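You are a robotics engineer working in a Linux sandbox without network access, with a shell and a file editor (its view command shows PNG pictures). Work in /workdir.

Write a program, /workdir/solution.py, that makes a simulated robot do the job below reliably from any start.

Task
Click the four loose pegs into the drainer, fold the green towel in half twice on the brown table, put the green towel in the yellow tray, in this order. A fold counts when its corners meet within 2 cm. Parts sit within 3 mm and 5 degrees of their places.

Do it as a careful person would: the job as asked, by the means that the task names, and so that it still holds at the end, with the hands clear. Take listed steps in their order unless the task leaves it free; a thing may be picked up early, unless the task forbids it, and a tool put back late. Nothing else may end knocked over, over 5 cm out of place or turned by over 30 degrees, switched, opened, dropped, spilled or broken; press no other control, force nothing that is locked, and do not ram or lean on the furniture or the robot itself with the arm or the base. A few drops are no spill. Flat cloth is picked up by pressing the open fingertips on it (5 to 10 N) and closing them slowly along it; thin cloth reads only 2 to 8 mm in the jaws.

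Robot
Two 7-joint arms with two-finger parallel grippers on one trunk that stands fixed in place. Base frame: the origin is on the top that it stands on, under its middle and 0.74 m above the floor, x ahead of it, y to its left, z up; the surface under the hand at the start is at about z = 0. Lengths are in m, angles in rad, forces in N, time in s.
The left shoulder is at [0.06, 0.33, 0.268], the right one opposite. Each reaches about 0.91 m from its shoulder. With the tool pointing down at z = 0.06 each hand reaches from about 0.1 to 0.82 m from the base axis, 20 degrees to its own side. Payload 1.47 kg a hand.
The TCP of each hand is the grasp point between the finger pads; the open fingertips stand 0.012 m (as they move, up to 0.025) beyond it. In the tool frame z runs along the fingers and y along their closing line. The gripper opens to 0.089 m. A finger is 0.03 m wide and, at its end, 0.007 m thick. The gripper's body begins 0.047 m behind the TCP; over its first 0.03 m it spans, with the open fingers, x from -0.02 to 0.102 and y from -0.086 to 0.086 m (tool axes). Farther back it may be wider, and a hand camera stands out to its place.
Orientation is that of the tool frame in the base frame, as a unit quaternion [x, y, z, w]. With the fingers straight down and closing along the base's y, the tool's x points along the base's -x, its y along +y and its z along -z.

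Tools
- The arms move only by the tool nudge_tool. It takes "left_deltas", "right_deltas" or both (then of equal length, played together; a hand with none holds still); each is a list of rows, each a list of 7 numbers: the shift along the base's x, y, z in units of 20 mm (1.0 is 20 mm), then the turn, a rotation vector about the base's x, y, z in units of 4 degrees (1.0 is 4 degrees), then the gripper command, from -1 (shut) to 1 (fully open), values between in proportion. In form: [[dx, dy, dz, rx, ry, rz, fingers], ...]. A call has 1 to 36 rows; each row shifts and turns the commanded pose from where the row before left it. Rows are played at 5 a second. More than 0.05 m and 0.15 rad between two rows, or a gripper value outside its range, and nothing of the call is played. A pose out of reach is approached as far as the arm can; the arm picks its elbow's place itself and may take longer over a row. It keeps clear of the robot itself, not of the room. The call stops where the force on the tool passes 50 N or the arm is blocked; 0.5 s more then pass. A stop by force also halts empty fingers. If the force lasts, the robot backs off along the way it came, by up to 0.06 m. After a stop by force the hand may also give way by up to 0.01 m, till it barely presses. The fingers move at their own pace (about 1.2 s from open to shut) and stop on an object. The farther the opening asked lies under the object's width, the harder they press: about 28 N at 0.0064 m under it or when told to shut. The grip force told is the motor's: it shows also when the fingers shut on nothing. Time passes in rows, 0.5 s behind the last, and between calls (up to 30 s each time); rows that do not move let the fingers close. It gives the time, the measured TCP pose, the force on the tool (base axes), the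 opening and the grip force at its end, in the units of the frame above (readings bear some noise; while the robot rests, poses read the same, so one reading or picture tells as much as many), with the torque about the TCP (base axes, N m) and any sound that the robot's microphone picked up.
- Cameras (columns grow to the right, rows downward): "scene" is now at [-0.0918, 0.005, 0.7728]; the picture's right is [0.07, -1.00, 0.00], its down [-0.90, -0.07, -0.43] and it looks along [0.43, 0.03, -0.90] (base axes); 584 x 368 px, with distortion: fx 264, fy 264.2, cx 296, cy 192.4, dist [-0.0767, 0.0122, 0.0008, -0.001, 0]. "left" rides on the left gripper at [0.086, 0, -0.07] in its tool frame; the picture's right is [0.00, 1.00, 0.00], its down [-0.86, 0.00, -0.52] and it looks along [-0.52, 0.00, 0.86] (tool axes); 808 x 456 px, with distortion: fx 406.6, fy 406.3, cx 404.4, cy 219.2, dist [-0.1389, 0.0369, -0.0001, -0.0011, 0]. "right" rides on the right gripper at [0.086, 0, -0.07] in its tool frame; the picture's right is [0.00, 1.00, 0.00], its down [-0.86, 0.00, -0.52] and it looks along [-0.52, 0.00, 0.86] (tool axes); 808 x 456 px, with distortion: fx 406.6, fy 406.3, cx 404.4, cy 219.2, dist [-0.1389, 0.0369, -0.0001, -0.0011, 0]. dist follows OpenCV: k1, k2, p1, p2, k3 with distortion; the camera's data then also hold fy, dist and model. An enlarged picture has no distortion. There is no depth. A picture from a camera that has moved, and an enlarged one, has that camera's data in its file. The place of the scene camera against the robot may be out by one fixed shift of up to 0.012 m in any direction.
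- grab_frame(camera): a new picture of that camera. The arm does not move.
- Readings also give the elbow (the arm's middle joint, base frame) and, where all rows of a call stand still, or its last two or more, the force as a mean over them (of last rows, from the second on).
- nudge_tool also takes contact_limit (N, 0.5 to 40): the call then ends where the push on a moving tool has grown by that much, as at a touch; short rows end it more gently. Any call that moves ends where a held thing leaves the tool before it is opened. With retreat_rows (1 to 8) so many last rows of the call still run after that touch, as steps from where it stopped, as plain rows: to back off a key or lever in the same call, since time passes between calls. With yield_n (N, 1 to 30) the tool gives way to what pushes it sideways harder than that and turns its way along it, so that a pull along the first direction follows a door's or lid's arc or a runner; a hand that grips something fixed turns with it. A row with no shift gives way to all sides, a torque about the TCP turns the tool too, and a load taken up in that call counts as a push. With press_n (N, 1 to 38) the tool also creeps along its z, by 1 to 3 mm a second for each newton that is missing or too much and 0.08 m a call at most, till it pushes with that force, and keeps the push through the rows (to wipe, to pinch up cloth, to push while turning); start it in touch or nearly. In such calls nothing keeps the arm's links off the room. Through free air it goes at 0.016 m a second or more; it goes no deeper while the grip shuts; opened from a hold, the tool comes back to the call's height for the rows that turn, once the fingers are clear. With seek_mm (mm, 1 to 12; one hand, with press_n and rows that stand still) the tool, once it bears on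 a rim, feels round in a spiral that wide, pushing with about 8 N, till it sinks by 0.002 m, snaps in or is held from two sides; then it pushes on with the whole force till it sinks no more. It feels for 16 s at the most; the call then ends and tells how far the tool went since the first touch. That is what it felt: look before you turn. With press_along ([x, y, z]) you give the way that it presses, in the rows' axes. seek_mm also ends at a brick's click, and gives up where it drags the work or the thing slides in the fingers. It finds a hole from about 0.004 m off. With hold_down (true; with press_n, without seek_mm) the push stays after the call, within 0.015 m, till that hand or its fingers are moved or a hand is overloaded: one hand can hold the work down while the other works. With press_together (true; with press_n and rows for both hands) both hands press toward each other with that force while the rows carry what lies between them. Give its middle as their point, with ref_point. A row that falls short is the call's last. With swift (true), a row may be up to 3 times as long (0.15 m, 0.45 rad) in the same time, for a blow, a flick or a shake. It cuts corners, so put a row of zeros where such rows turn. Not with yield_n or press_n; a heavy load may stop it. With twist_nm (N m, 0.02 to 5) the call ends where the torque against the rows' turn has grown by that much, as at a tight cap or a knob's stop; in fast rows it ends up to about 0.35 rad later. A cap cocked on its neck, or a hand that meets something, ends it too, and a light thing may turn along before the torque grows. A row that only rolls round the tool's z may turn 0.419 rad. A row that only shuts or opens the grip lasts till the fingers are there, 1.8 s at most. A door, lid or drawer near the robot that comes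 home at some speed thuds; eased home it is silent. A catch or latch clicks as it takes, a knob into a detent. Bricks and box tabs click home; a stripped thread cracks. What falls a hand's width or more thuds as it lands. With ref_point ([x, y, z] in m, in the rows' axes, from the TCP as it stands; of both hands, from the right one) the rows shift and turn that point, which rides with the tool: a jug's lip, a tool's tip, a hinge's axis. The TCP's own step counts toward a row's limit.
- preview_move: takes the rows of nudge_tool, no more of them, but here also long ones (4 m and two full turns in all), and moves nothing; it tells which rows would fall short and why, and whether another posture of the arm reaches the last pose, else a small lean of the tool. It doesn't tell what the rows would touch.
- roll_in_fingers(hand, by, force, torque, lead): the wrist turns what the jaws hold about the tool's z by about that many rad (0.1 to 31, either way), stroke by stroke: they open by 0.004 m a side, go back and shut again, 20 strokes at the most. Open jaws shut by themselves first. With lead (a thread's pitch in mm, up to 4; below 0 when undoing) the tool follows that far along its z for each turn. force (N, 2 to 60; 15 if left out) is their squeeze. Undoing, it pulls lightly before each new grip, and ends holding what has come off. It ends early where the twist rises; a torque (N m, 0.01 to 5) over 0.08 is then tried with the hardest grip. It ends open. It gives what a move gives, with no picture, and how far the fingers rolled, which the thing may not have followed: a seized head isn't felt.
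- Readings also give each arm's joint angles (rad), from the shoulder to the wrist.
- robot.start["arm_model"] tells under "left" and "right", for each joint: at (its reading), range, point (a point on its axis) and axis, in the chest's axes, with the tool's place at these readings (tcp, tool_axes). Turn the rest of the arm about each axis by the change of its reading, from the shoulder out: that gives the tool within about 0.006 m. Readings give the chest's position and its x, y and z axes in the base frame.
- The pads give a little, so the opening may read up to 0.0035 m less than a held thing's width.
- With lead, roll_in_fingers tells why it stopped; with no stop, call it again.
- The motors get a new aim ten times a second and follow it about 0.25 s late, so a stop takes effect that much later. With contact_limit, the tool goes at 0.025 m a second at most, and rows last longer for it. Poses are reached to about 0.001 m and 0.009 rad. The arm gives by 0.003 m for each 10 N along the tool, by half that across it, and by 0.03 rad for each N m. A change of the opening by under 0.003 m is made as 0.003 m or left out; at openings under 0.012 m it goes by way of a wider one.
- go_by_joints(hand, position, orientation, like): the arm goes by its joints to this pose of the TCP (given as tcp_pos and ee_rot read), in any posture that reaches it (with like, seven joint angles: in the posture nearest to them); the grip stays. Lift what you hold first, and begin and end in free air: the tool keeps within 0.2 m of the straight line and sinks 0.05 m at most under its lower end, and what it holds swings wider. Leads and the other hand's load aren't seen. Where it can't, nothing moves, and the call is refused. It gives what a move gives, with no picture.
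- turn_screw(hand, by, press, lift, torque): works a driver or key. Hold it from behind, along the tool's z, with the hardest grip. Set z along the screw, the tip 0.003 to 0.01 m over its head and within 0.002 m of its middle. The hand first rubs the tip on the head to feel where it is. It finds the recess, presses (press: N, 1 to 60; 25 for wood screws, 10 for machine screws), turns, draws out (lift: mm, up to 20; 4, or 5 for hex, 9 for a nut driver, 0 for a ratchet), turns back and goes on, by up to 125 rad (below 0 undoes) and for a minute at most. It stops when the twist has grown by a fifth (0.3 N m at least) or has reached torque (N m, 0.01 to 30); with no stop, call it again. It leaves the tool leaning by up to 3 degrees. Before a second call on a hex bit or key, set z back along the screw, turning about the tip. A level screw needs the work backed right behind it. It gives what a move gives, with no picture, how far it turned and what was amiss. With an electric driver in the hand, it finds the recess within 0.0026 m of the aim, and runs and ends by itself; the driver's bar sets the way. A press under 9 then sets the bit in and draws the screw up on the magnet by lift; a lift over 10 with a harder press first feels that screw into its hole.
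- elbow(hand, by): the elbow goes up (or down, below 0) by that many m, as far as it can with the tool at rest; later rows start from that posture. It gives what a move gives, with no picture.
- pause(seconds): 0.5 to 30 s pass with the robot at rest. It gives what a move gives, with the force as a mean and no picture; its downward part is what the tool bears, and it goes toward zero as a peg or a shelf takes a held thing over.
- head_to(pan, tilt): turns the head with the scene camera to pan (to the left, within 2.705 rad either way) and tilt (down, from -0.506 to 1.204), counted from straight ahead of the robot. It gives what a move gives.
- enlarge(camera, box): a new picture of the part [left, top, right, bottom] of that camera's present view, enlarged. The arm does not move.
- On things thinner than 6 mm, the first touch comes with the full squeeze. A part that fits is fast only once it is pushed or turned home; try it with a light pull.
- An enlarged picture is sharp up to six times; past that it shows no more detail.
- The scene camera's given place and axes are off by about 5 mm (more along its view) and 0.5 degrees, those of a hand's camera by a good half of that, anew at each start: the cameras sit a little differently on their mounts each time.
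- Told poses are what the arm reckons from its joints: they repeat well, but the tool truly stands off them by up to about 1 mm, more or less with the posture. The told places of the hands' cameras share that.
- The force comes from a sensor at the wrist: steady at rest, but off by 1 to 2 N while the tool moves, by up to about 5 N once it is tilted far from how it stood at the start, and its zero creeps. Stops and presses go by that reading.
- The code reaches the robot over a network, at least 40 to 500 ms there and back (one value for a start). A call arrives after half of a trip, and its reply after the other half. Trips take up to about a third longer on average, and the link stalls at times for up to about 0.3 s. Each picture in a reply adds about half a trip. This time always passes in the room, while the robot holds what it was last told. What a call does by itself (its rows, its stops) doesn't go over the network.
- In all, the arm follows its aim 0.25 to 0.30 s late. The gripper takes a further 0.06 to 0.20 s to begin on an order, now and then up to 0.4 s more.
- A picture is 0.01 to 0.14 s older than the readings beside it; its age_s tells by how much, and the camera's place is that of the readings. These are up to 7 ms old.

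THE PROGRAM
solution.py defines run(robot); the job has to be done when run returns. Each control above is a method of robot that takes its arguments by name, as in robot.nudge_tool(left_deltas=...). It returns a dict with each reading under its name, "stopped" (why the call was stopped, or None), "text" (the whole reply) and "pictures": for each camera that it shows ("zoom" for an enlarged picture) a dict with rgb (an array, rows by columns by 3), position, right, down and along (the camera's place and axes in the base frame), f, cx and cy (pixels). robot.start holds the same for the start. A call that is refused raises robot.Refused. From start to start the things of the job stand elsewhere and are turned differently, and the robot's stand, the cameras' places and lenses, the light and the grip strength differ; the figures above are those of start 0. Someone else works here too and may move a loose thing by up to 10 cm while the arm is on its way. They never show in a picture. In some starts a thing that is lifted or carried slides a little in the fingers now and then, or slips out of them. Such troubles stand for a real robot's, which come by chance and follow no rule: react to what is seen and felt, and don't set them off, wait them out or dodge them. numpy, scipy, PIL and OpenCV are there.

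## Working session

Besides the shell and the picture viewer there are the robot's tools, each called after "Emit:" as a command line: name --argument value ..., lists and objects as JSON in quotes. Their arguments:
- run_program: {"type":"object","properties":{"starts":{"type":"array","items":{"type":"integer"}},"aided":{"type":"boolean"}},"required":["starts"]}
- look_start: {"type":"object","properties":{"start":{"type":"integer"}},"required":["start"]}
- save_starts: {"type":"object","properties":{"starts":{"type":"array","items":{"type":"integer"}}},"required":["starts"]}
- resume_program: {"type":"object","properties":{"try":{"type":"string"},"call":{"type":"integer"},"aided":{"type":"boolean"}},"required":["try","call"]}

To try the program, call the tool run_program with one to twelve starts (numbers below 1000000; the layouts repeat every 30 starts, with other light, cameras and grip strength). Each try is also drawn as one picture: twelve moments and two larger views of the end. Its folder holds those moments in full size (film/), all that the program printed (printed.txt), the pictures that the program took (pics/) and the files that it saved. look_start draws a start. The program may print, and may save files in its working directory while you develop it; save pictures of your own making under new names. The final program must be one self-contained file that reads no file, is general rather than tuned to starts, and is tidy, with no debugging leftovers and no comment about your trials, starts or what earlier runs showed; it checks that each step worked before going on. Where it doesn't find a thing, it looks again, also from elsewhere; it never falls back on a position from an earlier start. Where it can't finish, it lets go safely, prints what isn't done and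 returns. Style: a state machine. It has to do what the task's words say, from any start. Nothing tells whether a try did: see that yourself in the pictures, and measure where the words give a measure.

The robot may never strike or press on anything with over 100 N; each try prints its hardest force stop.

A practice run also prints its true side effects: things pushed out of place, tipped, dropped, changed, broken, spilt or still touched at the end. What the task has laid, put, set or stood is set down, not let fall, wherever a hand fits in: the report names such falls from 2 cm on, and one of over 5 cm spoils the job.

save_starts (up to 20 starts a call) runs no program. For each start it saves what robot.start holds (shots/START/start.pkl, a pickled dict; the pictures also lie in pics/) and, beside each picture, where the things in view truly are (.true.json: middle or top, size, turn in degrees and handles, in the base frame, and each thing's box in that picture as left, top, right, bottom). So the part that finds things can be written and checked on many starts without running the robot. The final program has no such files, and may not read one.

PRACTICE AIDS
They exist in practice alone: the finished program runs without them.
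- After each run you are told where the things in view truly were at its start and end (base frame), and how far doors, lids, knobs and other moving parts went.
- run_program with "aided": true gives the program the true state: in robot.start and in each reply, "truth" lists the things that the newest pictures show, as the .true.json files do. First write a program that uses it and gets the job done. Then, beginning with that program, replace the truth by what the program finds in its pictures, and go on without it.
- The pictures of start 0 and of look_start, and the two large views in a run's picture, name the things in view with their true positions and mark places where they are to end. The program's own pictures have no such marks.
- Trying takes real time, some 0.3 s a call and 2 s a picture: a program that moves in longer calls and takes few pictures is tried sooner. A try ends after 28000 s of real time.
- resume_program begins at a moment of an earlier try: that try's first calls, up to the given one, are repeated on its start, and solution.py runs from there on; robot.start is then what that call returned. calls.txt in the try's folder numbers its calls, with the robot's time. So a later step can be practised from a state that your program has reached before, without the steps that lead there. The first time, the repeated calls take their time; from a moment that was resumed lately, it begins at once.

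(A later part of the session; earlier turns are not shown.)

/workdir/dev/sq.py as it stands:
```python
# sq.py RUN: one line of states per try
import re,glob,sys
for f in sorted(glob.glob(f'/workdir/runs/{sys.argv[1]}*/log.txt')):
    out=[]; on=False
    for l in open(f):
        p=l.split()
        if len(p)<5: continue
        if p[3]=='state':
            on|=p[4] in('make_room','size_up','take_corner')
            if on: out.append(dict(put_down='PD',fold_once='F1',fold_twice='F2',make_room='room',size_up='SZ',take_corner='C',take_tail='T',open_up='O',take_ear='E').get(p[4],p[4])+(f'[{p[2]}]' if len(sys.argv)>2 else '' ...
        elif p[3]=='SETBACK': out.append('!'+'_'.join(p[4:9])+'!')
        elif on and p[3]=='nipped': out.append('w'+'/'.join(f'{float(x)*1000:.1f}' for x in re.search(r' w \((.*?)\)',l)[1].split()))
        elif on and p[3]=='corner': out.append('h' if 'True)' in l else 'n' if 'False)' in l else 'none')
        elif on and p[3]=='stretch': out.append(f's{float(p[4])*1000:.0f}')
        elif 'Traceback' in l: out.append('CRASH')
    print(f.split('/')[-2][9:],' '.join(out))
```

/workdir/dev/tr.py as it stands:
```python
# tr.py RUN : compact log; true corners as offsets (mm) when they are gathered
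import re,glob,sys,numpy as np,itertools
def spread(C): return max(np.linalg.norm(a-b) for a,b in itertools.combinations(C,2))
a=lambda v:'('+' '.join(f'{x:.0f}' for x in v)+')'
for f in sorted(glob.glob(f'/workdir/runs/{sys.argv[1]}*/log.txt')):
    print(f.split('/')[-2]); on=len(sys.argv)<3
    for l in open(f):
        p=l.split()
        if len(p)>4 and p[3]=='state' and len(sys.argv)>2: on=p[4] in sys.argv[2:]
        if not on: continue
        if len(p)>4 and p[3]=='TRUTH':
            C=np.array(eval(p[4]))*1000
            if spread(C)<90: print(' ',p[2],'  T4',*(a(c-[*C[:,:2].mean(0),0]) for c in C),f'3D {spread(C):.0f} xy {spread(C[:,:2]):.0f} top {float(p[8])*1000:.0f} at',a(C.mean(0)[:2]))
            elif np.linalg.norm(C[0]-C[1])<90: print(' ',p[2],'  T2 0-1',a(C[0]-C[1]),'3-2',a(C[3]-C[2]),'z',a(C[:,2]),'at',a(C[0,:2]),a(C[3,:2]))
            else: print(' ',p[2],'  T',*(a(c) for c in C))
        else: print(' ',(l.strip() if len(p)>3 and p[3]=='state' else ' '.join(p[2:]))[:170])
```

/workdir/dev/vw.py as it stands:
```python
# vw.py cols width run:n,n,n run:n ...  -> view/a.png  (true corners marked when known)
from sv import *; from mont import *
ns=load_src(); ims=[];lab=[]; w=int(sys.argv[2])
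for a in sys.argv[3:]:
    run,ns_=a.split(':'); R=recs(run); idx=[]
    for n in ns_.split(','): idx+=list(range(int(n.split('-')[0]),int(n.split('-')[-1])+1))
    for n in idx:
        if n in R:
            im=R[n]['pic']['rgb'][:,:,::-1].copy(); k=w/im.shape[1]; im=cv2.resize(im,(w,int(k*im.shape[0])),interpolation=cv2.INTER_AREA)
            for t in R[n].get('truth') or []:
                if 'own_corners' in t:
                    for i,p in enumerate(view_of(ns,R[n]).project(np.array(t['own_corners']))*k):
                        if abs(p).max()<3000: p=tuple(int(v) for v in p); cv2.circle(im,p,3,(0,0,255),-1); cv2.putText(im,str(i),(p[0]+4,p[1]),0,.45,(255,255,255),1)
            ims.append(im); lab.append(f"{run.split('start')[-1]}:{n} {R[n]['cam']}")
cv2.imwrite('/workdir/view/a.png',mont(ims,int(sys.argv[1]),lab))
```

Emit:
run_program --starts '[240,241,244,246,248,250,253,255,257,259,262,267]' --aided true

```text
start 240: the program ran to its end; ended at 768 s after 455 calls; force stops 1, the hardest at 54 N; side effects: none; picture: runs/064_start240/film.png
truly, at the start (base frame, m): drainer peg middle [0.432, -0.254, 0.061], turned 55.0 degrees; drainer peg middle [0.391, -0.226, 0.061], turned 55.0 degrees; drainer peg middle [0.461, -0.213, 0.061], turned 55.0 degrees; drainer peg middle [0.42, -0.185, 0.061], turned 55.0 degrees; green towel middle [0.278, -0.026, 0.02], its own corners [[0.373, -0.005, 0.001], [0.283, 0.02, 0.001], [0.146, -0.044, 0.001], [0.229, -0.017, 0.025]], 19% lying open; brown table top [0.165, 0.03, 0.0], turned -90.0 degrees; yellow tray top [0.305, 0.338, 0.004], turned -108.0 degrees; peg block middle [0.426, -0.22, 0.01], turned 55.0 degrees; glassware drainer middle [0.225, -0.255, 0.064], turned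 90.0 degrees; yellow tray middle [0.305, 0.338, 0.011], turned 72.0 degrees
truly, at the end (base frame, m): drainer peg middle [0.281, -0.226, 0.073], turned 69.0 degrees; drainer peg middle [0.281, -0.284, 0.073], turned 53.0 degrees; drainer peg middle [0.225, -0.226, 0.073], turned 73.0 degrees; drainer peg middle [0.225, -0.284, 0.073], turned 67.0 degrees; green towel middle [0.327, 0.334, 0.008], its own corners [[0.437, 0.368, 0.01], [0.427, 0.366, 0.005], [0.427, 0.364, 0.015], [0.431, 0.37, 0.01]], 27% lying open; brown table top [0.165, 0.03, 0.0], turned -90.0 degrees; yellow tray top [0.313, 0.337, 0.004], turned -108.0 degrees; peg block middle [0.426, -0.219, 0.01], turned 55.0 degrees; yellow tray middle [0.313, 0.337, 0.011], turned 72.0 degrees; glassware drainer middle [0.225, -0.255, 0.064], turned 90.0 degrees
setback: stopped in row 3 (left hand): the force on the tool passed its limit at 54 N (the readings are from after the stop) (hand on the other arm); the commanded pose is now the measured one
setback: the towel's tail could not be pinched
setback: the towel's tail could not be pinched
done

start 241: the program ran to its end; ended at 874 s after 512 calls; force stops 0; side effects: none; picture: runs/064_start241/film.png
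truly, at the start (base frame, m): drainer peg middle [0.461, -0.168, 0.061], turned 85.0 degrees; drainer peg middle [0.411, -0.164, 0.061], turned 85.0 degrees; drainer peg middle [0.465, -0.118, 0.061], turned 85.0 degrees; drainer peg middle [0.415, -0.114, 0.061], turned 85.0 degrees; green towel middle [0.237, 0.003, 0.02], its own corners [[0.327, 0.04, 0.001], [0.231, 0.059, 0.001], [0.118, -0.018, 0.001], [0.187, 0.055, 0.01]], 20% lying open; brown table top [0.165, 0.03, 0.0], turned -90.0 degrees; yellow tray top [0.319, 0.352, 0.004], turned -87.0 degrees; peg block middle [0.438, -0.141, 0.01], turned 85.0 degrees; glassware drainer middle [0.225, -0.255, 0.064], turned 90.0 degrees; yellow tray middle [0.319, 0.352, 0.011], turned 93.0 degrees
truly, at the end (base frame, m): drainer peg middle [0.281, -0.284, 0.073], turned 77.0 degrees; drainer peg middle [0.282, -0.226, 0.073], turned 85.0 degrees; drainer peg middle [0.225, -0.226, 0.073], turned 90.0 degrees; drainer peg middle [0.225, -0.284, 0.073], turned 68.0 degrees; green towel middle [0.309, 0.145, 0.006], its own corners [[0.307, 0.241, 0.009], [0.298, 0.234, 0.027], [0.45, 0.025, 0.001], [0.455, 0.031, 0.002]], 41% lying open; brown table top [0.165, 0.03, 0.0], turned -90.0 degrees; yellow tray top [0.329, 0.353, 0.004], turned -87.0 degrees; peg block middle [0.438, -0.141, 0.01], turned 86.0 degrees; glassware drainer middle [0.225, -0.255, 0.064], turned 90.0 degrees; yellow tray middle [0.329, 0.353, 0.011], turned 93.0 degrees
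setback: the towel's end does not lie on the tray's rim
setback: the towel's end does not lie on the tray's rim
setback: the towel's end does not lie on the tray's rim
not done: the towel does not lie folded twice in the tray

start 244: the program ran to its end; ended at 864 s after 550 calls; force stops 0; side effects: none; picture: runs/064_start244/film.png
truly, at the start (base frame, m): drainer peg middle [0.025, 0.147, 0.061], turned -104.0 degrees; drainer peg middle [0.073, 0.134, 0.061], turned -104.0 degrees; drainer peg middle [0.013, 0.098, 0.061], turned -104.0 degrees; drainer peg middle [0.061, 0.086, 0.061], turned -104.0 degrees; green towel middle [0.142, -0.173, 0.021], its own corners [[0.047, -0.173, 0.001], [0.126, -0.221, 0.001], [0.262, -0.211, 0.001], [0.193, -0.211, 0.024]], 20% lying open; brown table top [0.285, -0.18, 0.0], turned 90.0 degrees; yellow tray top [0.294, -0.476, 0.004], turned 116.0 degrees; glassware drainer middle [0.225, 0.105, 0.064], turned -90.0 degrees; yellow tray middle [0.294, -0.476, 0.011], turned -64.0 degrees
truly, at the end (base frame, m): drainer peg middle [0.225, 0.134, 0.073], turned -29.0 degrees; drainer peg middle [0.169, 0.134, 0.073], turned -78.0 degrees; drainer peg middle [0.225, 0.076, 0.073], turned -85.0 degrees; drainer peg middle [0.169, 0.076, 0.073], turned -81.0 degrees; green towel middle [0.325, -0.196, 0.003], its own corners [[0.28, -0.384, 0.013], [0.431, -0.36, 0.001], [0.451, -0.012, 0.001], [0.274, -0.025, 0.013]], 76% lying open; brown table top [0.285, -0.18, 0.0], turned 90.0 degrees; yellow tray top [0.304, -0.485, 0.004], turned 116.0 degrees; yellow tray middle [0.304, -0.485, 0.011], turned -64.0 degrees; glassware drainer middle [0.225, 0.105, 0.064], turned -90.0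 degrees; peg block middle [0.043, 0.116, 0.01], turned -105.0 degrees
setback: the towel's end does not lie on the tray's rim
setback: the towel's end does not lie on the tray's rim
not done: the towel does not lie folded twice in the tray

start 246: the program ran to its end; ended at 771 s after 390 calls; force stops 0; side effects: none; picture: runs/064_start246/film.png
truly, at the start (base frame, m): drainer peg middle [0.405, -0.026, 0.061], turned 102.0 degrees; drainer peg middle [0.356, -0.037, 0.061], turned 102.0 degrees; drainer peg middle [0.394, 0.023, 0.061], turned 102.0 degrees; drainer peg middle [0.345, 0.012, 0.061], turned 102.0 degrees; green towel middle [0.267, 0.178, 0.022], its own corners [[0.361, 0.233, 0.001], [0.278, 0.245, 0.001], [0.163, 0.209, 0.001], [0.224, 0.197, 0.033]], 21% lying open; brown table top [0.115, 0.18, 0.0], turned -90.0 degrees; peg block middle [0.375, -0.007, 0.01], turned 102.0 degrees
truly, at the end (base frame, m): drainer peg middle [0.175, -0.134, 0.073], turned 120.0 degrees; drainer peg middle [0.175, -0.076, 0.073], turned 123.0 degrees; drainer peg middle [0.231, -0.134, 0.073], turned 102.0 degrees; drainer peg middle [0.231, -0.076, 0.073], turned 105.0 degrees; green towel middle [0.16, 0.537, 0.008], its own corners [[0.261, 0.589, 0.006], [0.257, 0.582, 0.005], [0.255, 0.579, 0.02], [0.262, 0.582, 0.007]], 27% lying open; brown table top [0.115, 0.18, 0.0], turned -90.0 degrees; yellow tray top [0.158, 0.544, 0.004], turned -99.0 degrees; peg block middle [0.375, -0.007, 0.01], turned 102.0 degrees; glassware drainer middle [0.175, -0.105, 0.064], turned 90.0 degrees; yellow tray middle [0.158, 0.544, 0.011], turned 81.0 degrees
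done

start 248: the program ran to its end; ended at 677 s after 351 calls; force stops 0; side effects: none; picture: runs/064_start248/film.png
truly, at the start (base frame, m): drainer peg middle [0.408, -0.569, 0.061], turned 83.0 degrees; drainer peg middle [0.358, -0.562, 0.061], turned 83.0 degrees; drainer peg middle [0.414, -0.519, 0.061], turned 83.0 degrees; drainer peg middle [0.365, -0.513, 0.061], turned 83.0 degrees; green towel middle [0.254, -0.255, 0.021], its own corners [[0.357, -0.202, 0.001], [0.262, -0.198, 0.001], [0.147, -0.242, 0.001], [0.205, -0.242, 0.038]], 19% lying open; brown table top [0.115, -0.27, 0.0], turned -90.0 degrees; yellow tray top [0.248, 0.058, 0.004], turned -93.0 degrees; glassware drainer middle [0.175, -0.555, 0.064], turned 90.0 degrees; yellow tray middle [0.248, 0.058, 0.011], turned 87.0 degrees; peg block middle [0.386, -0.541, 0.01], turned 83.0 degrees
truly, at the end (base frame, m): drainer peg middle [0.175, -0.584, 0.073], turned 50.0 degrees; drainer peg middle [0.231, -0.526, 0.073], turned 73.0 degrees; drainer peg middle [0.231, -0.585, 0.073], turned 50.0 degrees; drainer peg middle [0.175, -0.527, 0.073], turned 52.0 degrees; green towel middle [0.262, 0.046, 0.007], its own corners [[0.358, 0.105, 0.007], [0.356, 0.101, 0.005], [0.348, 0.107, 0.012], [0.358, 0.106, 0.009]], 27% lying open; brown table top [0.115, -0.27, 0.0], turned -90.0 degrees; yellow tray top [0.254, 0.049, 0.004], turned -93.0 degrees; peg block middle [0.386, -0.541, 0.01], turned 82.0 degrees; glassware drainer middle [0.175, -0.555, 0.064], turned 90.0 degrees; yellow tray middle [0.254, 0.049, 0.011], turned 87.0 degrees
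done

start 250: the program ran to its end; ended at 875 s after 467 calls; force stops 0; side effects: tea towel is still touched; picture: runs/064_start250/film.png
truly, at the start (base frame, m): drainer peg middle [0.381, 0.004, 0.061], turned 78.0 degrees; drainer peg middle [0.332, 0.014, 0.061], turned 78.0 degrees; drainer peg middle [0.391, 0.053, 0.061], turned 78.0 degrees; drainer peg middle [0.342, 0.063, 0.061], turned 78.0 degrees; green towel middle [0.169, 0.126, 0.025], its own corners [[0.271, 0.174, 0.001], [0.172, 0.179, 0.001], [0.052, 0.09, 0.001], [0.154, 0.174, 0.008]], 18% lying open; brown table top [0.115, 0.18, 0.0], turned -90.0 degrees; peg block middle [0.362, 0.034, 0.01], turned 78.0 degrees; yellow tray middle [0.212, 0.544, 0.011], turned 111.0 degrees; glassware drainer middle [0.175, -0.105, 0.064], turned 90.0 degrees
truly, at the end (base frame, m): drainer peg middle [0.231, -0.134, 0.073], turned 54.0 degrees; drainer peg middle [0.175, -0.076, 0.073], turned 80.0 degrees; drainer peg middle [0.231, -0.076, 0.073], turned 38.0 degrees; drainer peg middle [0.175, -0.134, 0.073], turned 57.0 degrees; green towel middle [0.192, 0.396, 0.015], its own corners [[0.159, 0.373, 0.001], [0.171, 0.407, 0.004], [0.375, 0.462, 0.001], [0.291, 0.372, 0.001]], 24% lying open; brown table top [0.115, 0.18, 0.0], turned -90.0 degrees; yellow tray top [0.22, 0.552, 0.004], turned -69.0 degrees; yellow tray middle [0.22, 0.552, 0.011], turned 111.0 degrees; glassware drainer middle [0.175, -0.105, 0.064], turned 90.0 degrees; peg block middle [0.362, 0.034, 0.01], turned 78.0 degrees
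setback: the towel's tail could not be pinched
setback: the towel's tail could not be pinched
setback: the towel's tail could not be pinched
setback: the towel's tail could not be pinched
not done: the towel does not lie folded twice in the tray

start 253: the program ran to its end; ended at 855 s after 488 calls; force stops 0; side effects: none; picture: runs/064_start253/film.png
truly, at the start (base frame, m): drainer peg middle [0.007, 0.182, 0.061], turned -100.0 degrees; drainer peg middle [0.057, 0.174, 0.061], turned -100.0 degrees; drainer peg middle [-0.001, 0.132, 0.061], turned -100.0 degrees; drainer peg middle [0.048, 0.124, 0.061], turned -100.0 degrees; green towel middle [0.22, -0.077, 0.025], its own corners [[0.113, -0.133, 0.001], [0.209, -0.131, 0.001], [0.339, -0.073, 0.001], [0.244, -0.117, 0.02]], 19% lying open; brown table top [0.285, -0.08, 0.0], turned 90.0 degrees; yellow tray top [0.272, -0.448, 0.004], turned 80.0 degrees; glassware drainer middle [0.225, 0.205, 0.064], turned -90.0 degrees
truly, at the end (base frame, m): drainer peg middle [0.169, 0.234, 0.073], turned -52.0 degrees; drainer peg middle [0.169, 0.176, 0.073], turned -66.0 degrees; drainer peg middle [0.225, 0.176, 0.073], turned -60.0 degrees; drainer peg middle [0.225, 0.234, 0.073], turned -49.0 degrees; green towel middle [0.297, -0.093, 0.006], its own corners [[0.438, -0.221, 0.001], [0.25, -0.301, 0.001], [0.379, 0.041, 0.001], [0.224, 0.042, 0.012]], 54% lying open; brown table top [0.285, -0.08, 0.0], turned 90.0 degrees; yellow tray top [0.282, -0.452, 0.004], turned 80.0 degrees; yellow tray middle [0.282, -0.452, 0.011], turned -100.0 degrees; glassware drainer middle [0.225, 0.205, 0.064], turned -90.0 degrees; peg block middle [0.028, 0.153, 0.01],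 turned -99.0 degrees
setback: the towel's end does not lie on the tray's rim
setback: the towel's end does not lie on the tray's rim
not done: the towel does not lie folded twice in the tray

start 255: the program ran to its end; ended at 868 s after 481 calls; force stops 0; side effects: none; picture: runs/064_start255/film.png
truly, at the start (base frame, m): drainer peg middle [0.03, 0.146, 0.061], turned -92.0 degrees; drainer peg middle [0.08, 0.144, 0.061], turned -92.0 degrees; drainer peg middle [0.028, 0.096, 0.061], turned -92.0 degrees; drainer peg middle [0.078, 0.095, 0.061], turned -92.0 degrees; green towel middle [0.236, -0.116, 0.022], its own corners [[0.126, -0.159, 0.001], [0.215, -0.166, 0.001], [0.358, -0.126, 0.001], [0.257, -0.147, 0.037]], 19% lying open; yellow tray middle [0.291, -0.439, 0.011], turned -75.0 degrees; glassware drainer middle [0.225, 0.105, 0.064], turned -90.0 degrees
truly, at the end (base frame, m): drainer peg middle [0.169, 0.134, 0.073], turned -52.0 degrees; drainer peg middle [0.226, 0.134, 0.073], turned -35.0 degrees; drainer peg middle [0.169, 0.076, 0.073], turned -59.0 degrees; drainer peg middle [0.225, 0.076, 0.073], turned -74.0 degrees; green towel middle [0.292, -0.293, 0.02], its own corners [[0.314, -0.291, 0.001], [0.267, -0.303, 0.028], [0.26, -0.343, 0.003], [0.274, -0.244, 0.001]], 17% lying open; brown table top [0.285, -0.18, 0.0], turned 90.0 degrees; yellow tray top [0.299, -0.441, 0.004], turned 105.0 degrees; yellow tray middle [0.299, -0.441, 0.011], turned -75.0 degrees; glassware drainer middle [0.225, 0.105, 0.064], turned -90.0 degrees; peg block middle [0.055, 0.12, 0.01], turned -92.0 degrees
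setback: the towel in the tray is not neatly folded
setback: the towel's tail could not be pinched
setback: the towel's tail could not be pinched
not done: the towel does not lie folded twice in the tray

start 257: the program ran to its end; ended at 821 s after 441 calls; force stops 0; side effects: none; picture: runs/064_start257/film.png
truly, at the start (base frame, m): drainer peg middle [0.395, -0.541, 0.061], turned 95.0 degrees; drainer peg middle [0.345, -0.545, 0.061], turned 95.0 degrees; drainer peg middle [0.391, -0.491, 0.061], turned 95.0 degrees; drainer peg middle [0.341, -0.495, 0.061], turned 95.0 degrees; green towel middle [0.266, -0.268, 0.018], its own corners [[0.37, -0.22, 0.001], [0.274, -0.216, 0.001], [0.161, -0.239, 0.001], [0.22, -0.265, 0.029]], 20% lying open; brown table top [0.115, -0.22, 0.0], turned -90.0 degrees; yellow tray top [0.23, 0.111, 0.004], turned -58.0 degrees; peg block middle [0.368, -0.518, 0.01], turned 95.0 degrees; yellow tray middle [0.23, 0.111, 0.011], turned 122.0 degrees
truly, at the end (base frame, m): drainer peg middle [0.231, -0.534, 0.073], turned 78.0 degrees; drainer peg middle [0.175, -0.534, 0.073], turned 73.0 degrees; drainer peg middle [0.175, -0.476, 0.073], turned 70.0 degrees; drainer peg middle [0.231, -0.476, 0.073], turned 86.0 degrees; green towel middle [0.237, -0.116, 0.007], its own corners [[0.137, 0.006, 0.025], [0.236, -0.025, 0.014], [0.434, -0.214, 0.005], [0.274, -0.276, 0.003]], 57% lying open; brown table top [0.115, -0.22, 0.0], turned -90.0 degrees; yellow tray top [0.237, 0.101, 0.004], turned -58.0 degrees; peg block middle [0.368, -0.518, 0.01], turned 95.0 degrees; glassware drainer middle [0.175, -0.505, 0.064], turned 90.0 degrees; yellow tray middle [0.237, 0.101, 0.011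], turned 122.0 degrees
setback: the towel's end does not lie on the tray's rim
not done: the towel does not lie folded twice in the tray

start 259: the program ran to its end; ended at 685 s after 366 calls; force stops 0; side effects: none; picture: runs/064_start259/film.png
truly, at the start (base frame, m): drainer peg middle [0.442, -0.469, 0.061], turned 74.0 degrees; drainer peg middle [0.394, -0.456, 0.061], turned 74.0 degrees; drainer peg middle [0.455, -0.421, 0.061], turned 74.0 degrees; drainer peg middle [0.407, -0.407, 0.061], turned 74.0 degrees; green towel middle [0.248, -0.207, 0.022], its own corners [[0.343, -0.173, 0.001], [0.254, -0.157, 0.001], [0.129, -0.213, 0.001], [0.191, -0.189, 0.025]], 18% lying open; brown table top [0.165, -0.12, 0.0], turned -90.0 degrees; yellow tray top [0.226, 0.123, 0.004], turned -80.0 degrees; peg block middle [0.424, -0.438, 0.01], turned 74.0 degrees; glassware drainer middle [0.225, -0.405, 0.064], turned 90.0 degrees; yellow tray middle [0.226, 0.123, 0.011], turned 100.0 degrees
truly, at the end (base frame, m): drainer peg middle [0.281, -0.434, 0.073], turned 71.0 degrees; drainer peg middle [0.281, -0.376, 0.073], turned 86.0 degrees; drainer peg middle [0.225, -0.434, 0.073], turned 53.0 degrees; drainer peg middle [0.225, -0.376, 0.073], turned 70.0 degrees; green towel middle [0.226, 0.118, 0.007], its own corners [[0.148, 0.043, 0.005], [0.147, 0.038, 0.007], [0.146, 0.038, 0.008], [0.152, 0.042, 0.01]], 27% lying open; brown table top [0.165, -0.12, 0.0], turned -90.0 degrees; yellow tray top [0.231, 0.115, 0.004], turned -80.0 degrees; peg block middle [0.424, -0.438, 0.01], turned 74.0 degrees; glassware drainer middle [0.225, -0.405, 0.064], turned 90.0 degrees; yellow tray middle [0.231, 0.115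, 0.011], turned 100.0 degrees
done

start 262: the program ran to its end; ended at 844 s after 460 calls; force stops 0; side effects: none; picture: runs/064_start262/film.png
truly, at the start (base frame, m): drainer peg middle [0.021, 0.176, 0.061], turned -109.0 degrees; drainer peg middle [0.068, 0.16, 0.061], turned -109.0 degrees; drainer peg middle [0.004, 0.129, 0.061], turned -109.0 degrees; drainer peg middle [0.051, 0.113, 0.061], turned -109.0 degrees; green towel middle [0.251, -0.082, 0.021], its own corners [[0.157, -0.08, 0.001], [0.245, -0.133, 0.001], [0.377, -0.077, 0.001], [0.288, -0.132, 0.003]], 20% lying open; brown table top [0.285, -0.08, 0.0], turned 90.0 degrees; yellow tray top [0.291, -0.394, 0.004], turned 115.0 degrees; glassware drainer middle [0.225, 0.205, 0.064], turned -90.0 degrees; yellow tray middle [0.291, -0.394, 0.011], turned -65.0 degrees
truly, at the end (base frame, m): drainer peg middle [0.169, 0.234, 0.073], turned -73.0 degrees; drainer peg middle [0.169, 0.176, 0.073], turned -74.0 degrees; drainer peg middle [0.225, 0.234, 0.073], turned -59.0 degrees; drainer peg middle [0.225, 0.176, 0.073], turned -60.0 degrees; green towel middle [0.331, -0.089, 0.002], its own corners [[0.447, 0.104, 0.002], [0.275, 0.092, 0.008], [0.291, -0.279, 0.006], [0.456, -0.269, 0.001]], 80% lying open; brown table top [0.285, -0.08, 0.0], turned 90.0 degrees; yellow tray top [0.3, -0.396, 0.004], turned 116.0 degrees; yellow tray middle [0.3, -0.396, 0.011], turned -64.0 degrees; glassware drainer middle [0.225, 0.205, 0.064], turned -90.0 degrees; peg block middle [0.036, 0.144, 0.01], turned -109.0 degrees
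setback: the towel's end does not lie on the tray's rim
setback: the towel's end does not lie on the tray's rim
not done: the towel does not lie folded twice in the tray

start 267: the program ran to its end; ended at 908 s after 421 calls; force stops 0; side effects: none; picture: runs/064_start267/film.png
truly, at the start (base frame, m): drainer peg middle [0.398, -0.001, 0.061], turned 101.0 degrees; drainer peg middle [0.349, -0.011, 0.061], turned 101.0 degrees; drainer peg middle [0.389, 0.048, 0.061], turned 101.0 degrees; drainer peg middle [0.34, 0.038, 0.061], turned 101.0 degrees; green towel middle [0.197, 0.201, 0.022], its own corners [[0.297, 0.248, 0.001], [0.202, 0.26, 0.001], [0.084, 0.207, 0.002], [0.156, 0.214, 0.037]], 20% lying open; brown table top [0.115, 0.18, 0.0], turned -90.0 degrees; peg block middle [0.369, 0.019, 0.01], turned 101.0 degrees; glassware drainer middle [0.175, -0.105, 0.064], turned 90.0 degrees
truly, at the end (base frame, m): drainer peg middle [0.231, -0.076, 0.073], turned 74.0 degrees; drainer peg middle [0.175, -0.134, 0.073], turned 75.0 degrees; drainer peg middle [0.231, -0.134, 0.073], turned 69.0 degrees; drainer peg middle [0.175, -0.076, 0.073], turned 78.0 degrees; green towel middle [0.243, 0.404, 0.019], its own corners [[0.18, 0.437, 0.01], [0.159, 0.442, 0.02], [0.279, 0.313, 0.002], [0.292, 0.321, 0.019]], 23% lying open; brown table top [0.115, 0.18, 0.0], turned -90.0 degrees; yellow tray top [0.148, 0.564, 0.004], turned -86.0 degrees; glassware drainer middle [0.175, -0.105, 0.064], turned 90.0 degrees; peg block middle [0.369, 0.018, 0.01], turned 101.0 degrees; yellow tray middle [0.148, 0.564, 0.011], turned 94.0 degrees
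setback: the towel's tail could not be pinched
setback: the towel's tail could not be pinched
setback: the towel's tail could not be pinched
not done: the towel does not lie folded twice in the tray
```

```bash
cd /workdir; python dev/sq.py 064; python dev/tr.py 064 fold_once draw_back fold_twice carry check_towel | cut -c1-260 | head -220
```

```text
240 room SZ n w2.7 T !stopped_in_row_3_(left! PD room SZ n w2.7 T !the_towel's_tail_could_not! PD room SZ n w4.8 T !the_towel's_tail_could_not! PD room SZ n w3.6 T n w3.2 O s330 SZ h w0.0 h w2.4 T n w7.7 O s398 E h w2.4 O s340 SZ w2.4/2.4 F1 draw_back F2 carry check_towel towel_done tidy_up
241 room SZ h w7.2 T h w2.5 O s332 SZ h w0.0 h w2.5 h w2.9 O s350 SZ w2.5/2.5 F1 draw_back !the_towel's_end_does_not! PD room SZ h w2.9 h w2.5 O s374 SZ h w2.5 T n w2.9 O s383 E h w2.9 O s350 SZ w2.5/2.5 F1 draw_back !the_towel's_end_does_not! PD room SZ h w2.5 h w2.5 O s369 SZ h w2.5 h w2.9 O s350 SZ w2.5/2.5 F1 draw_back !the_towel's_end_does_not! PD room
244 room SZ n w2.8 T n w10.5 O s331 SZ h w2.4 h w2.4 O s348 SZ w2.4/2.4 F1 draw_back !the_towel's_end_does_not! PD room SZ h w2.4 h w0.0 h T h w2.4 O s382 E h w2.4 O s347 SZ w2.4/2.4 F1 draw_back !the_towel's_end_does_not! PD room SZ h w2.4 T h w3.8 O s373 SZ h w2.4 T none n w2.4 O s309 SZ h w2.4 T n w2.4 O s357 SZ h w2.4 h w2.4 O s402 E h w2.4 O s351
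246 room SZ n w7.3 T n w2.3 O s351 SZ h w2.9 none T n w3.1 O s321 E SZ h w2.3 T n w1.3 h w2.9 O s402 E h w2.3 O s357 SZ w2.3/2.3 F1 draw_back F2 carry check_towel towel_done tidy_up
248 room SZ n w4.1 T n w0.0 n n n w2.7 O s312 SZ h w2.4 T h w2.4 O s401 E h w2.4 O s349 SZ w2.4/2.4 F1 draw_back F2 carry check_towel towel_done tidy_up
250 room SZ n w7.2 T n h w2.4 O s351 SZ h w2.4 n w2.4 O s383 SZ h w2.4 h w2.8 O s368 SZ h w2.8 T !the_towel's_tail_could_not! PD room SZ n w2.8 T h w6.8 O s327 SZ h w2.4 none T !the_towel's_tail_could_not! PD room SZ h w7.2 T !the_towel's_tail_could_not! PD room SZ n w5.6 T !the_towel's_tail_could_not! PD room
253 room SZ n w3.0 T n w3.0 O s323 SZ h w2.3 h w2.3 O s352 SZ w2.3/2.3 F1 draw_back !the_towel's_end_does_not! PD room SZ h w2.3 h w1.9 O s378 SZ h w2.3 h w0.0 n w1.9 O s321 SZ w2.3/2.3 F1 draw_back !the_towel's_end_does_not! PD room SZ h w2.3 h w0.8 h w1.5 h w1.5 T n w3.0 O s379 SZ h w2.7 T n w2.3 O s374
255 room SZ h w3.2 T h w2.4 O s377 SZ h w2.4 T n w2.4 O s357 SZ none h w2.4 n T n w6.9 O s390 E h w2.4 O s352 SZ w2.4/2.4 F1 draw_back F2 carry check_towel !the_towel_in_the_tray! PD room SZ h w2.0 T !the_towel's_tail_could_not! PD room SZ none n n w4.1 T !the_towel's_tail_could_not! PD room
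257 room SZ n w4.4 T n w3.7 O s319 SZ n w2.8 T h w2.3 O s349 SZ h w2.3 n T n w3.7 O s380 E h w2.3 O s353 SZ w2.8/2.8 F1 draw_back !the_towel's_end_does_not! PD room SZ h w2.3 h w0.0 h w0.7 h w0.0 T h w2.1 O s320 SZ h w2.3 h w2.3 O s342
259 room SZ n w2.3 T h w2.3 O s391 E h w2.3 O s343 SZ h w2.3 n w6.5 O s404 SZ h w2.3 T n w1.9 O s377 E h w2.3 O s351 SZ w2.3/2.3 F1 draw_back F2 carry check_towel towel_done tidy_up
262 room SZ n w6.6 T n w5.1 O s292 SZ h w2.3 n w2.7 O s332 SZ h w2.3 h w2.3 O s352 SZ w2.3/2.3 F1 draw_back !the_towel's_end_does_not! PD room SZ h w2.3 h w0.0 h w0.4 n T n w2.7 O s380 E h w2.3 O s351 SZ w2.3/2.3 F1 draw_back !the_towel's_end_does_not! PD room SZ h w0.0 h w2.3 h w2.3 O s368
267 room SZ n w2.9 T !the_towel's_tail_could_not! PD room SZ n w1.9 T n w2.6 O s340 SZ n w1.9 T !the_towel's_tail_could_not! PD room SZ n w2.6 T h w0.0 h w0.6 h w3.5 O s320 SZ h w2.6 n w6.4 O s316 SZ h w2.6 h w5.1 O s317 SZ n w4.5 T !the_towel's_tail_could_not! PD room
064_start240
  c368 t615 v67 state fold_once 1779
  c372 t626 v68 state draw_back 1814
  v69 end left [0.3833,0.3115]
  v69 overhang 0.0115
  v69   T2 0-1 (8 -8 4) 3-2 (14 -8 13) z (5 1 21 34) at (439 -52) (436 307)
  c381 t638 v69 state fold_twice 1850
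  v70   T2 0-1 (8 -8 5) 3-2 (14 -8 13) z (6 1 21 34) at (439 -52) (436 307)
  v70 box ([0.3651,0.0961] 1.598 [0.311,0.1478])
  v70 width 0.1441
  v71 end left [0.3817,0.3106]
  v71 overhang 0.0105
  v72 end held 0.0024
  v73   T2 0-1 (8 -8 5) 3-2 (10 0 7) z (6 1 31 38) at (439 -52) (434 303)
  v74 end right [0.378,0.1355]
  v74 excess 0.009432
  v74   T2 0-1 (8 -7 5) 3-2 (12 -9 7) z (6 1 103 110) at (430 131) (430 467)
  v75 end right [0.3776,0.1483]
  v75 excess -0.003339
  v75   T2 0-1 (8 -7 5) 3-2 (12 -9 7) z (6 1 106 113) at (431 144) (429 473)
  v77   T4 (4 -9 6) (-3 -2 1) (-5 10 27) (3 2 22) 3D 30 xy 21 top 45 at (426 153)
  v78   T4 (4 -6 6) (-2 1 1) (-6 4 11) (4 1 6) 3D 15 xy 14 top 44 at (426 150)
  c410 t695 v78 state carry 2017
  v79   T4 (4 -6 6) (-2 1 1) (-6 4 11) (4 1 6) 3D 15 xy 14 top 44 at (426 150)
  v79 box ([0.356,0.194] 1.571 [0.111,0.144])
  v79 width 0.1427
  v80 end left [0.3565,0.3205]
  v80 overhang 0.02
  v81 end held 0.0024
  v82   T4 (4 -6 6) (-2 1 1) (-6 4 10) (4 1 6) 3D 15 xy 14 top 48 at (426 150)
  v83   T4 (3 -6 10) (-2 3 5) (-4 3 15) (3 1 10) 3D 12 xy 11 top 26 at (435 327)
  c427 t720 v83 state check_towel 2095
  v84 packet ([0.3682,0.4141] 1.604 [0.192,0.1448]) 0.02589 -0.02083
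  v84   T4 (3 -6 10) (-2 2 5) (-4 2 15) (3 0 10) 3D 12 xy 11 top 24 at (435 328)
064_start241
  c221 t360 v42 state fold_once 903
  c225 t372 v43 state draw_back 965
  v44 end left [0.3819,0.3655]
  v44 overhang -0.002
  v44 SETBACK the towel's end does not lie on the tray's rim
  c350 t595 v65 state fold_once 1774
  c354 t607 v66 state draw_back 1819
  v67 end left [0.3798,0.3641]
  v67 overhang -0.0025
  v67 SETBACK the towel's end does not lie on the tray's rim
  c467 t796 v87 state fold_once 2285
  c471 t808 v88 state draw_back 2322
  v89 end left [0.381,0.3647]
  v89 overhang -0.003
  v89 SETBACK the towel's end does not lie on the tray's rim
064_start244
  c226 t317 v42 state fold_once 781
  v43 elbow right -0.08032 [-0.0839,-0.389,0.5221] [-0.0828,-0.359,0.528] [0.,-0.0002,-0.0004]
  c231 t329 v43 state draw_back 833
  v44 end right [0.3745,-0.4295]
  v44 overhang -0.0015
  v44 SETBACK the towel's end does not lie on the tray's rim
  c338 t500 v62 state fold_once 1453
  c342 t512 v63 state draw_back 1513
  v63 elbow right -0.08807 [-0.0671,-0.3662,0.535] [-0.0612,-0.3519,0.5391] [-0.0001,0.0001,-0.0001]
  v64 end right [0.3797,-0.429]
  v64 overhang -0.0025
  v64 SETBACK the towel's end does not lie on the tray's rim
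064_start246
  c297 t591 v54 state fold_once 1616
  c301 t604 v55 state draw_back 1673
  v56 end left [0.3573,0.5213]
  v56 overhang 0.018
  v56   T2 0-1 (9 -5 0) 3-2 (45 2 7) z (1 1 23 30) at (411 151) (410 521)
  v57 end left [0.3533,0.5113]
  v57 overhang 0.008
  v57   T2 0-1 (8 -5 0) 3-2 (45 0 4) z (1 1 27 31) at (411 145) (406 510)
  c313 t623 v57 state fold_twice 1743
  v58   T2 0-1 (8 -5 0) 3-2 (45 0 4) z (1 1 27 31) at (411 145) (406 510)
  v58 box ([0.3414,0.2943] 1.595 [0.3213,0.1581])
  v58 width 0.1471
  v59 end left [0.3587,0.5104]
  v59 overhang 0.0075
  v60 end held 0.0031
  v61   T2 0-1 (8 -5 0) 3-2 (46 -1 4) z (1 1 31 35) at (411 145) (407 504)
  v62 end right [0.361,0.3394]
  v62 excess 0.008547
  v62   T2 0-1 (8 -4 1) 3-2 (44 -2 5) z (2 1 109 114) at (413 338) (400 673)
  v63 end right [0.3611,0.342]
  v63 excess 0.005964
  v63   T2 0-1 (8 -5 1) 3-2 (44 -2 5) z (2 1 111 116) at (413 340) (401 678)
  v64 end right [0.3609,0.3507]
  v64 excess -0.002714
  v64   T2 0-1 (8 -5 1) 3-2 (45 -2 5) z (2 1 112 117) at (413 349) (401 680)
  v66   T4 (18 -6 2) (10 -2 1) (-34 10 28) (8 -2 23) 3D 60 xy 54 top 45 at (396 354)
  v67   T4 (11 0 2) (3 4 1) (-19 0 25) (4 -6 2) 3D 38 xy 30 top 45 at (403 348)
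  c345 t679 v67 state carry 1907
  v68   T4 (11 0 2) (3 4 1) (-19 0 25) (4 -6 2) 3D 38 xy 30 top 45 at (403 348)
  v68 box ([0.3344,0.3945] 1.571 [0.117,0.1545])
  v68 width 0.153
  v69 end left [0.3431,0.5215]
  v69 overhang 0.0185
  v70 end held 0.0044
  v71   T4 (10 0 2) (2 4 1) (-16 0 24) (3 -6 2) 3D 34 xy 26 top 46 at (404 348)
  v72   T4 (6 -2 6) (-1 2 5) (-5 4 19) (0 -4 7) 3D 18 xy 12 top 33 at (398 540)
  c362 t710 v72 state check_towel 1990
  v73 packet ([0.3307,0.623] 1.571 [0.208,0.155]) 0.03081 -0.01097
  v73   T4 (6 -2 6) (-1 2 5) (-5 4 19) (0 -4 7) 3D 18 xy 12 top 23 at (398 540)
064_start248
  c261 t497 v49 state fold_once 1357
  c265 t510 v50 state draw_back 1413
  v51 end left [0.357,0.1315]
  v51 overhang 0.011
  v51   T2 0-1 (7 -2 0) 3-2 (9 1 1) z (1 1 27 28) at (414 -233) (410 134)
  c274 t525 v51 state fold_twice 1473
  v52   T2 0-1 (7 -2 1) 3-2 (9 1 1) z (2 1 27 28) at (414 -233) (410 134)
  v52 box ([0.3431,-0.0874] 1.59 [0.3137,0.1511])
  v52 width 0.147
  v53 end left [0.3573,0.1314]
  v53 overhang 0.011
  v54 end held 0.0027
  v55   T2 0-1 (7 -2 1) 3-2 (9 0 3) z (2 1 30 33) at (414 -233) (409 130)
  v56 end right [0.3577,-0.0424]
  v56 excess 0.007798
  v56   T2 0-1 (7 -2 1) 3-2 (9 -4 5) z (2 1 106 111) at (412 -45) (407 292)
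  v57 end right [0.3575,-0.0425]
  v57 excess 0.007877
  v57   T2 0-1 (7 -2 1) 3-2 (9 -3 4) z (2 1 108 112) at (412 -45) (406 297)
  v58 end right [0.3575,-0.0278]
  v58 excess -0.00679
  v58   T2 0-1 (7 -2 1) 3-2 (10 -4 5) z (2 1 110 115) at (411 -31) (407 301)
  v60   T4 (4 -8 2) (-2 -6 1) (-5 12 29) (3 2 25) 3D 34 xy 21 top 38 at (406 -24)
  v61   T4 (4 -1 3) (-2 1 1) (-6 3 8) (3 -2 5) 3D 12 xy 11 top 35 at (406 -30)
  c306 t581 v61 state carry 1654
  v62   T4 (4 -1 3) (-2 1 1) (-6 3 8) (3 -2 5) 3D 12 xy 11 top 35 at (406 -30)
  v62 box ([0.3407,0.0164] 1.584 [0.1053,0.1449])
  v62 width 0.141
  v63 end left [0.3404,0.1449]
  v63 overhang 0.0245
  v64 end held 0.0071
  v65   T4 (4 -1 3) (-2 1 1) (-5 2 7) (3 -2 5) 3D 10 xy 9 top 52 at (406 -30)
  v66   T4 (1 -4 7) (-4 -0 5) (2 8 12) (1 -4 9) 3D 12 xy 11 top 37 at (406 152)
  c323 t617 v66 state check_towel 1774
  v67 packet ([0.3405,0.2434] 1.549 [0.1914,0.1408]) 0.02621 -0.02264
  v67   T4 (1 -4 7) (-4 -0 5) (2 8 12) (1 -4 9) 3D 12 xy 11 top 19 at (406 152)
064_start250
064_start253
  c211 t346 v41 state fold_once 781
  c215 t358 v42 state draw_back 830
  v42 elbow right -0.08459 [-0.054,-0.412,0.531] [-0.055,-0.3949,0.535] [-0.0002,0.,0.]
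  v43 end right [0.3788,-0.3234]
  v43 overhang -0.0015
  v43 SETBACK the towel's end does not lie on the tray's rim
  c339 t574 v64 state fold_once 1495
  c343 t586 v65 state draw_back 1545
  v65 elbow right -0.09354 [-0.0539,-0.421,0.527] [-0.055,-0.331,0.542] [0.0001,0.0003,0.]
  v66 end right [0.3799,-0.3235]
  v66 overhang -0.001
  v66 SETBACK the towel's end does not lie on the tray's rim
064_start255
  c283 t509 v53 state fold_once 1306
  c287 t521 v54 state draw_back 1362
  v54 elbow right -0.08702 [-0.0669,-0.368,0.5353] [-0.06,-0.3521,0.539] [0.,-0.0001,0.]
  v55 end right [0.3897,-0.4331]
  v55 overhang 0.0085
  v55   T2 0-1 (18 -17 15) 3-2 (7 -8 2) z (36 21 1 3) at (431 -436) (438 -78)
  c297 t536 v55 state fold_twice 1414
  v56   T2 0-1 (18 -17 15) 3-2 (5 -7 2) z (36 21 1 3) at (431 -436) (436 -77)
  v56 box ([0.3658,-0.2155] 1.571 [0.318,0.1605])
  v56 width 0.153
  v57 end right [0.389,-0.433]
  v57 overhang 0.0085
  v58 end held 0.0028
  v59   T2 0-1 (17 -13 18) 3-2 (5 -7 2) z (36 18 1 3) at (429 -435) (436 -77)
  v60 end left [0.3865,-0.262]
  v60 excess 0.0075
  v60   T2 0-1 (18 -2 19) 3-2 (5 -8 2) z (114 95 1 3) at (429 -603) (442 -268)
  v61 end left [0.3875,-0.262]
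  v61 excess 0.0075
  v61   T2 0-1 (17 -2 19) 3-2 (5 -8 2) z (116 97 1 3) at (429 -607) (442 -268)
  v62 end left [0.387,-0.277]
  v62 excess -0.0075
  v62   T2 0-1 (18 -3 19) 3-2 (5 -7 2) z (117 98 1 3) at (429 -612) (441 -282)
  v64   T4 (-3 3 33) (-15 -18 25) (8 11 1) (11 4 3) 3D 44 xy 37 top 35 at (429 -286)
  v65   T4 (-2 15 6) (-18 -17 19) (8 5 1) (12 -2 3) 3D 39 xy 36 top 35 at (428 -280)
  c329 t584 v65 state carry 1570
  v66   T4 (-2 15 6) (-18 -17 19) (8 5 1) (12 -2 3) 3D 39 xy 36 top 35 at (428 -280)
  v66 box ([0.3705,-0.3113] 1.581 [0.1249,0.1667])
  v66 width 0.1573
  v67 end right [0.3779,-0.4499]
  v67 overhang 0.025
  v68 end held 0.0092
  v69   T4 (-2 15 6) (-18 -17 19) (8 5 1) (12 -3 3) 3D 39 xy 35 top 50 at (428 -288)
  v70   T4 (-4 15 9) (-17 -16 23) (9 4 5) (11 -2 7) 3D 37 xy 34 top 39 at (414 -475)
  c346 t612 v70 state check_towel 1669
  v71 packet ([0.3617,-0.5502] 1.636 [0.2108,0.1654]) 0.03032 -0.00426
  v71   T4 (-4 15 9) (-18 -16 23) (10 4 5) (12 -2 7) 3D 38 xy 34 top 28 at (414 -472)
  v73 SETBACK the towel in the tray is not neatly folded
064_start257
  c285 t525 v53 state fold_once 1379
  c289 t538 v54 state draw_back 1428
  v55 end left [0.3606,0.1658]
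  v55 overhang 0.002
  v55 SETBACK the towel's end does not lie on the tray's rim
064_start259
  c282 t524 v53 state fold_once 1407
  c286 t536 v54 state draw_back 1460
  v55 end left [0.3764,0.2395]
  v55 overhang 0.0075
  v55   T2 0-1 (-8 1 -1) 3-2 (-4 -1 -3) z (1 2 32 29) at (428 -123) (428 237)
  c295 t550 v55 state fold_twice 1510
  v56   T2 0-1 (-8 1 -1) 3-2 (-5 -1 -3) z (1 2 32 29) at (428 -123) (427 237)
  v56 box ([0.3634,0.0248] 1.59 [0.3153,0.1498])
  v56 width 0.1454
  v57 end left [0.3768,0.239]
  v57 overhang 0.007
  v58 end held 0.0023
  v59   T2 0-1 (-8 1 -1) 3-2 (-5 0 -2) z (1 2 31 29) at (428 -123) (427 237)
  v60 end right [0.3801,0.0751]
  v60 excess 0.001929
  v60   T2 0-1 (-7 0 -1) 3-2 (-5 -1 0) z (1 2 105 105) at (426 73) (423 409)
  v62   T4 (-5 -5 1) (2 -6 3) (5 2 23) (-2 8 28) 3D 30 xy 15 top 34 at (431 78)
  v63   T4 (-6 1 1) (1 -1 2) (4 -4 4) (0 3 6) 3D 12 xy 11 top 34 at (432 72)
  c321 t598 v63 state carry 1660
  v64   T4 (-6 1 1) (1 -1 2) (4 -4 4) (0 3 6) 3D 12 xy 11 top 34 at (432 72)
```

```bash
cd /workdir/dev; python vw.py 3 530 064_start241:43-44 064_start244:43-44 064_start253:42-43 064_start257:54-55 064_start240:68-69 064_start248:50-51
```

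```text
(no output)
```

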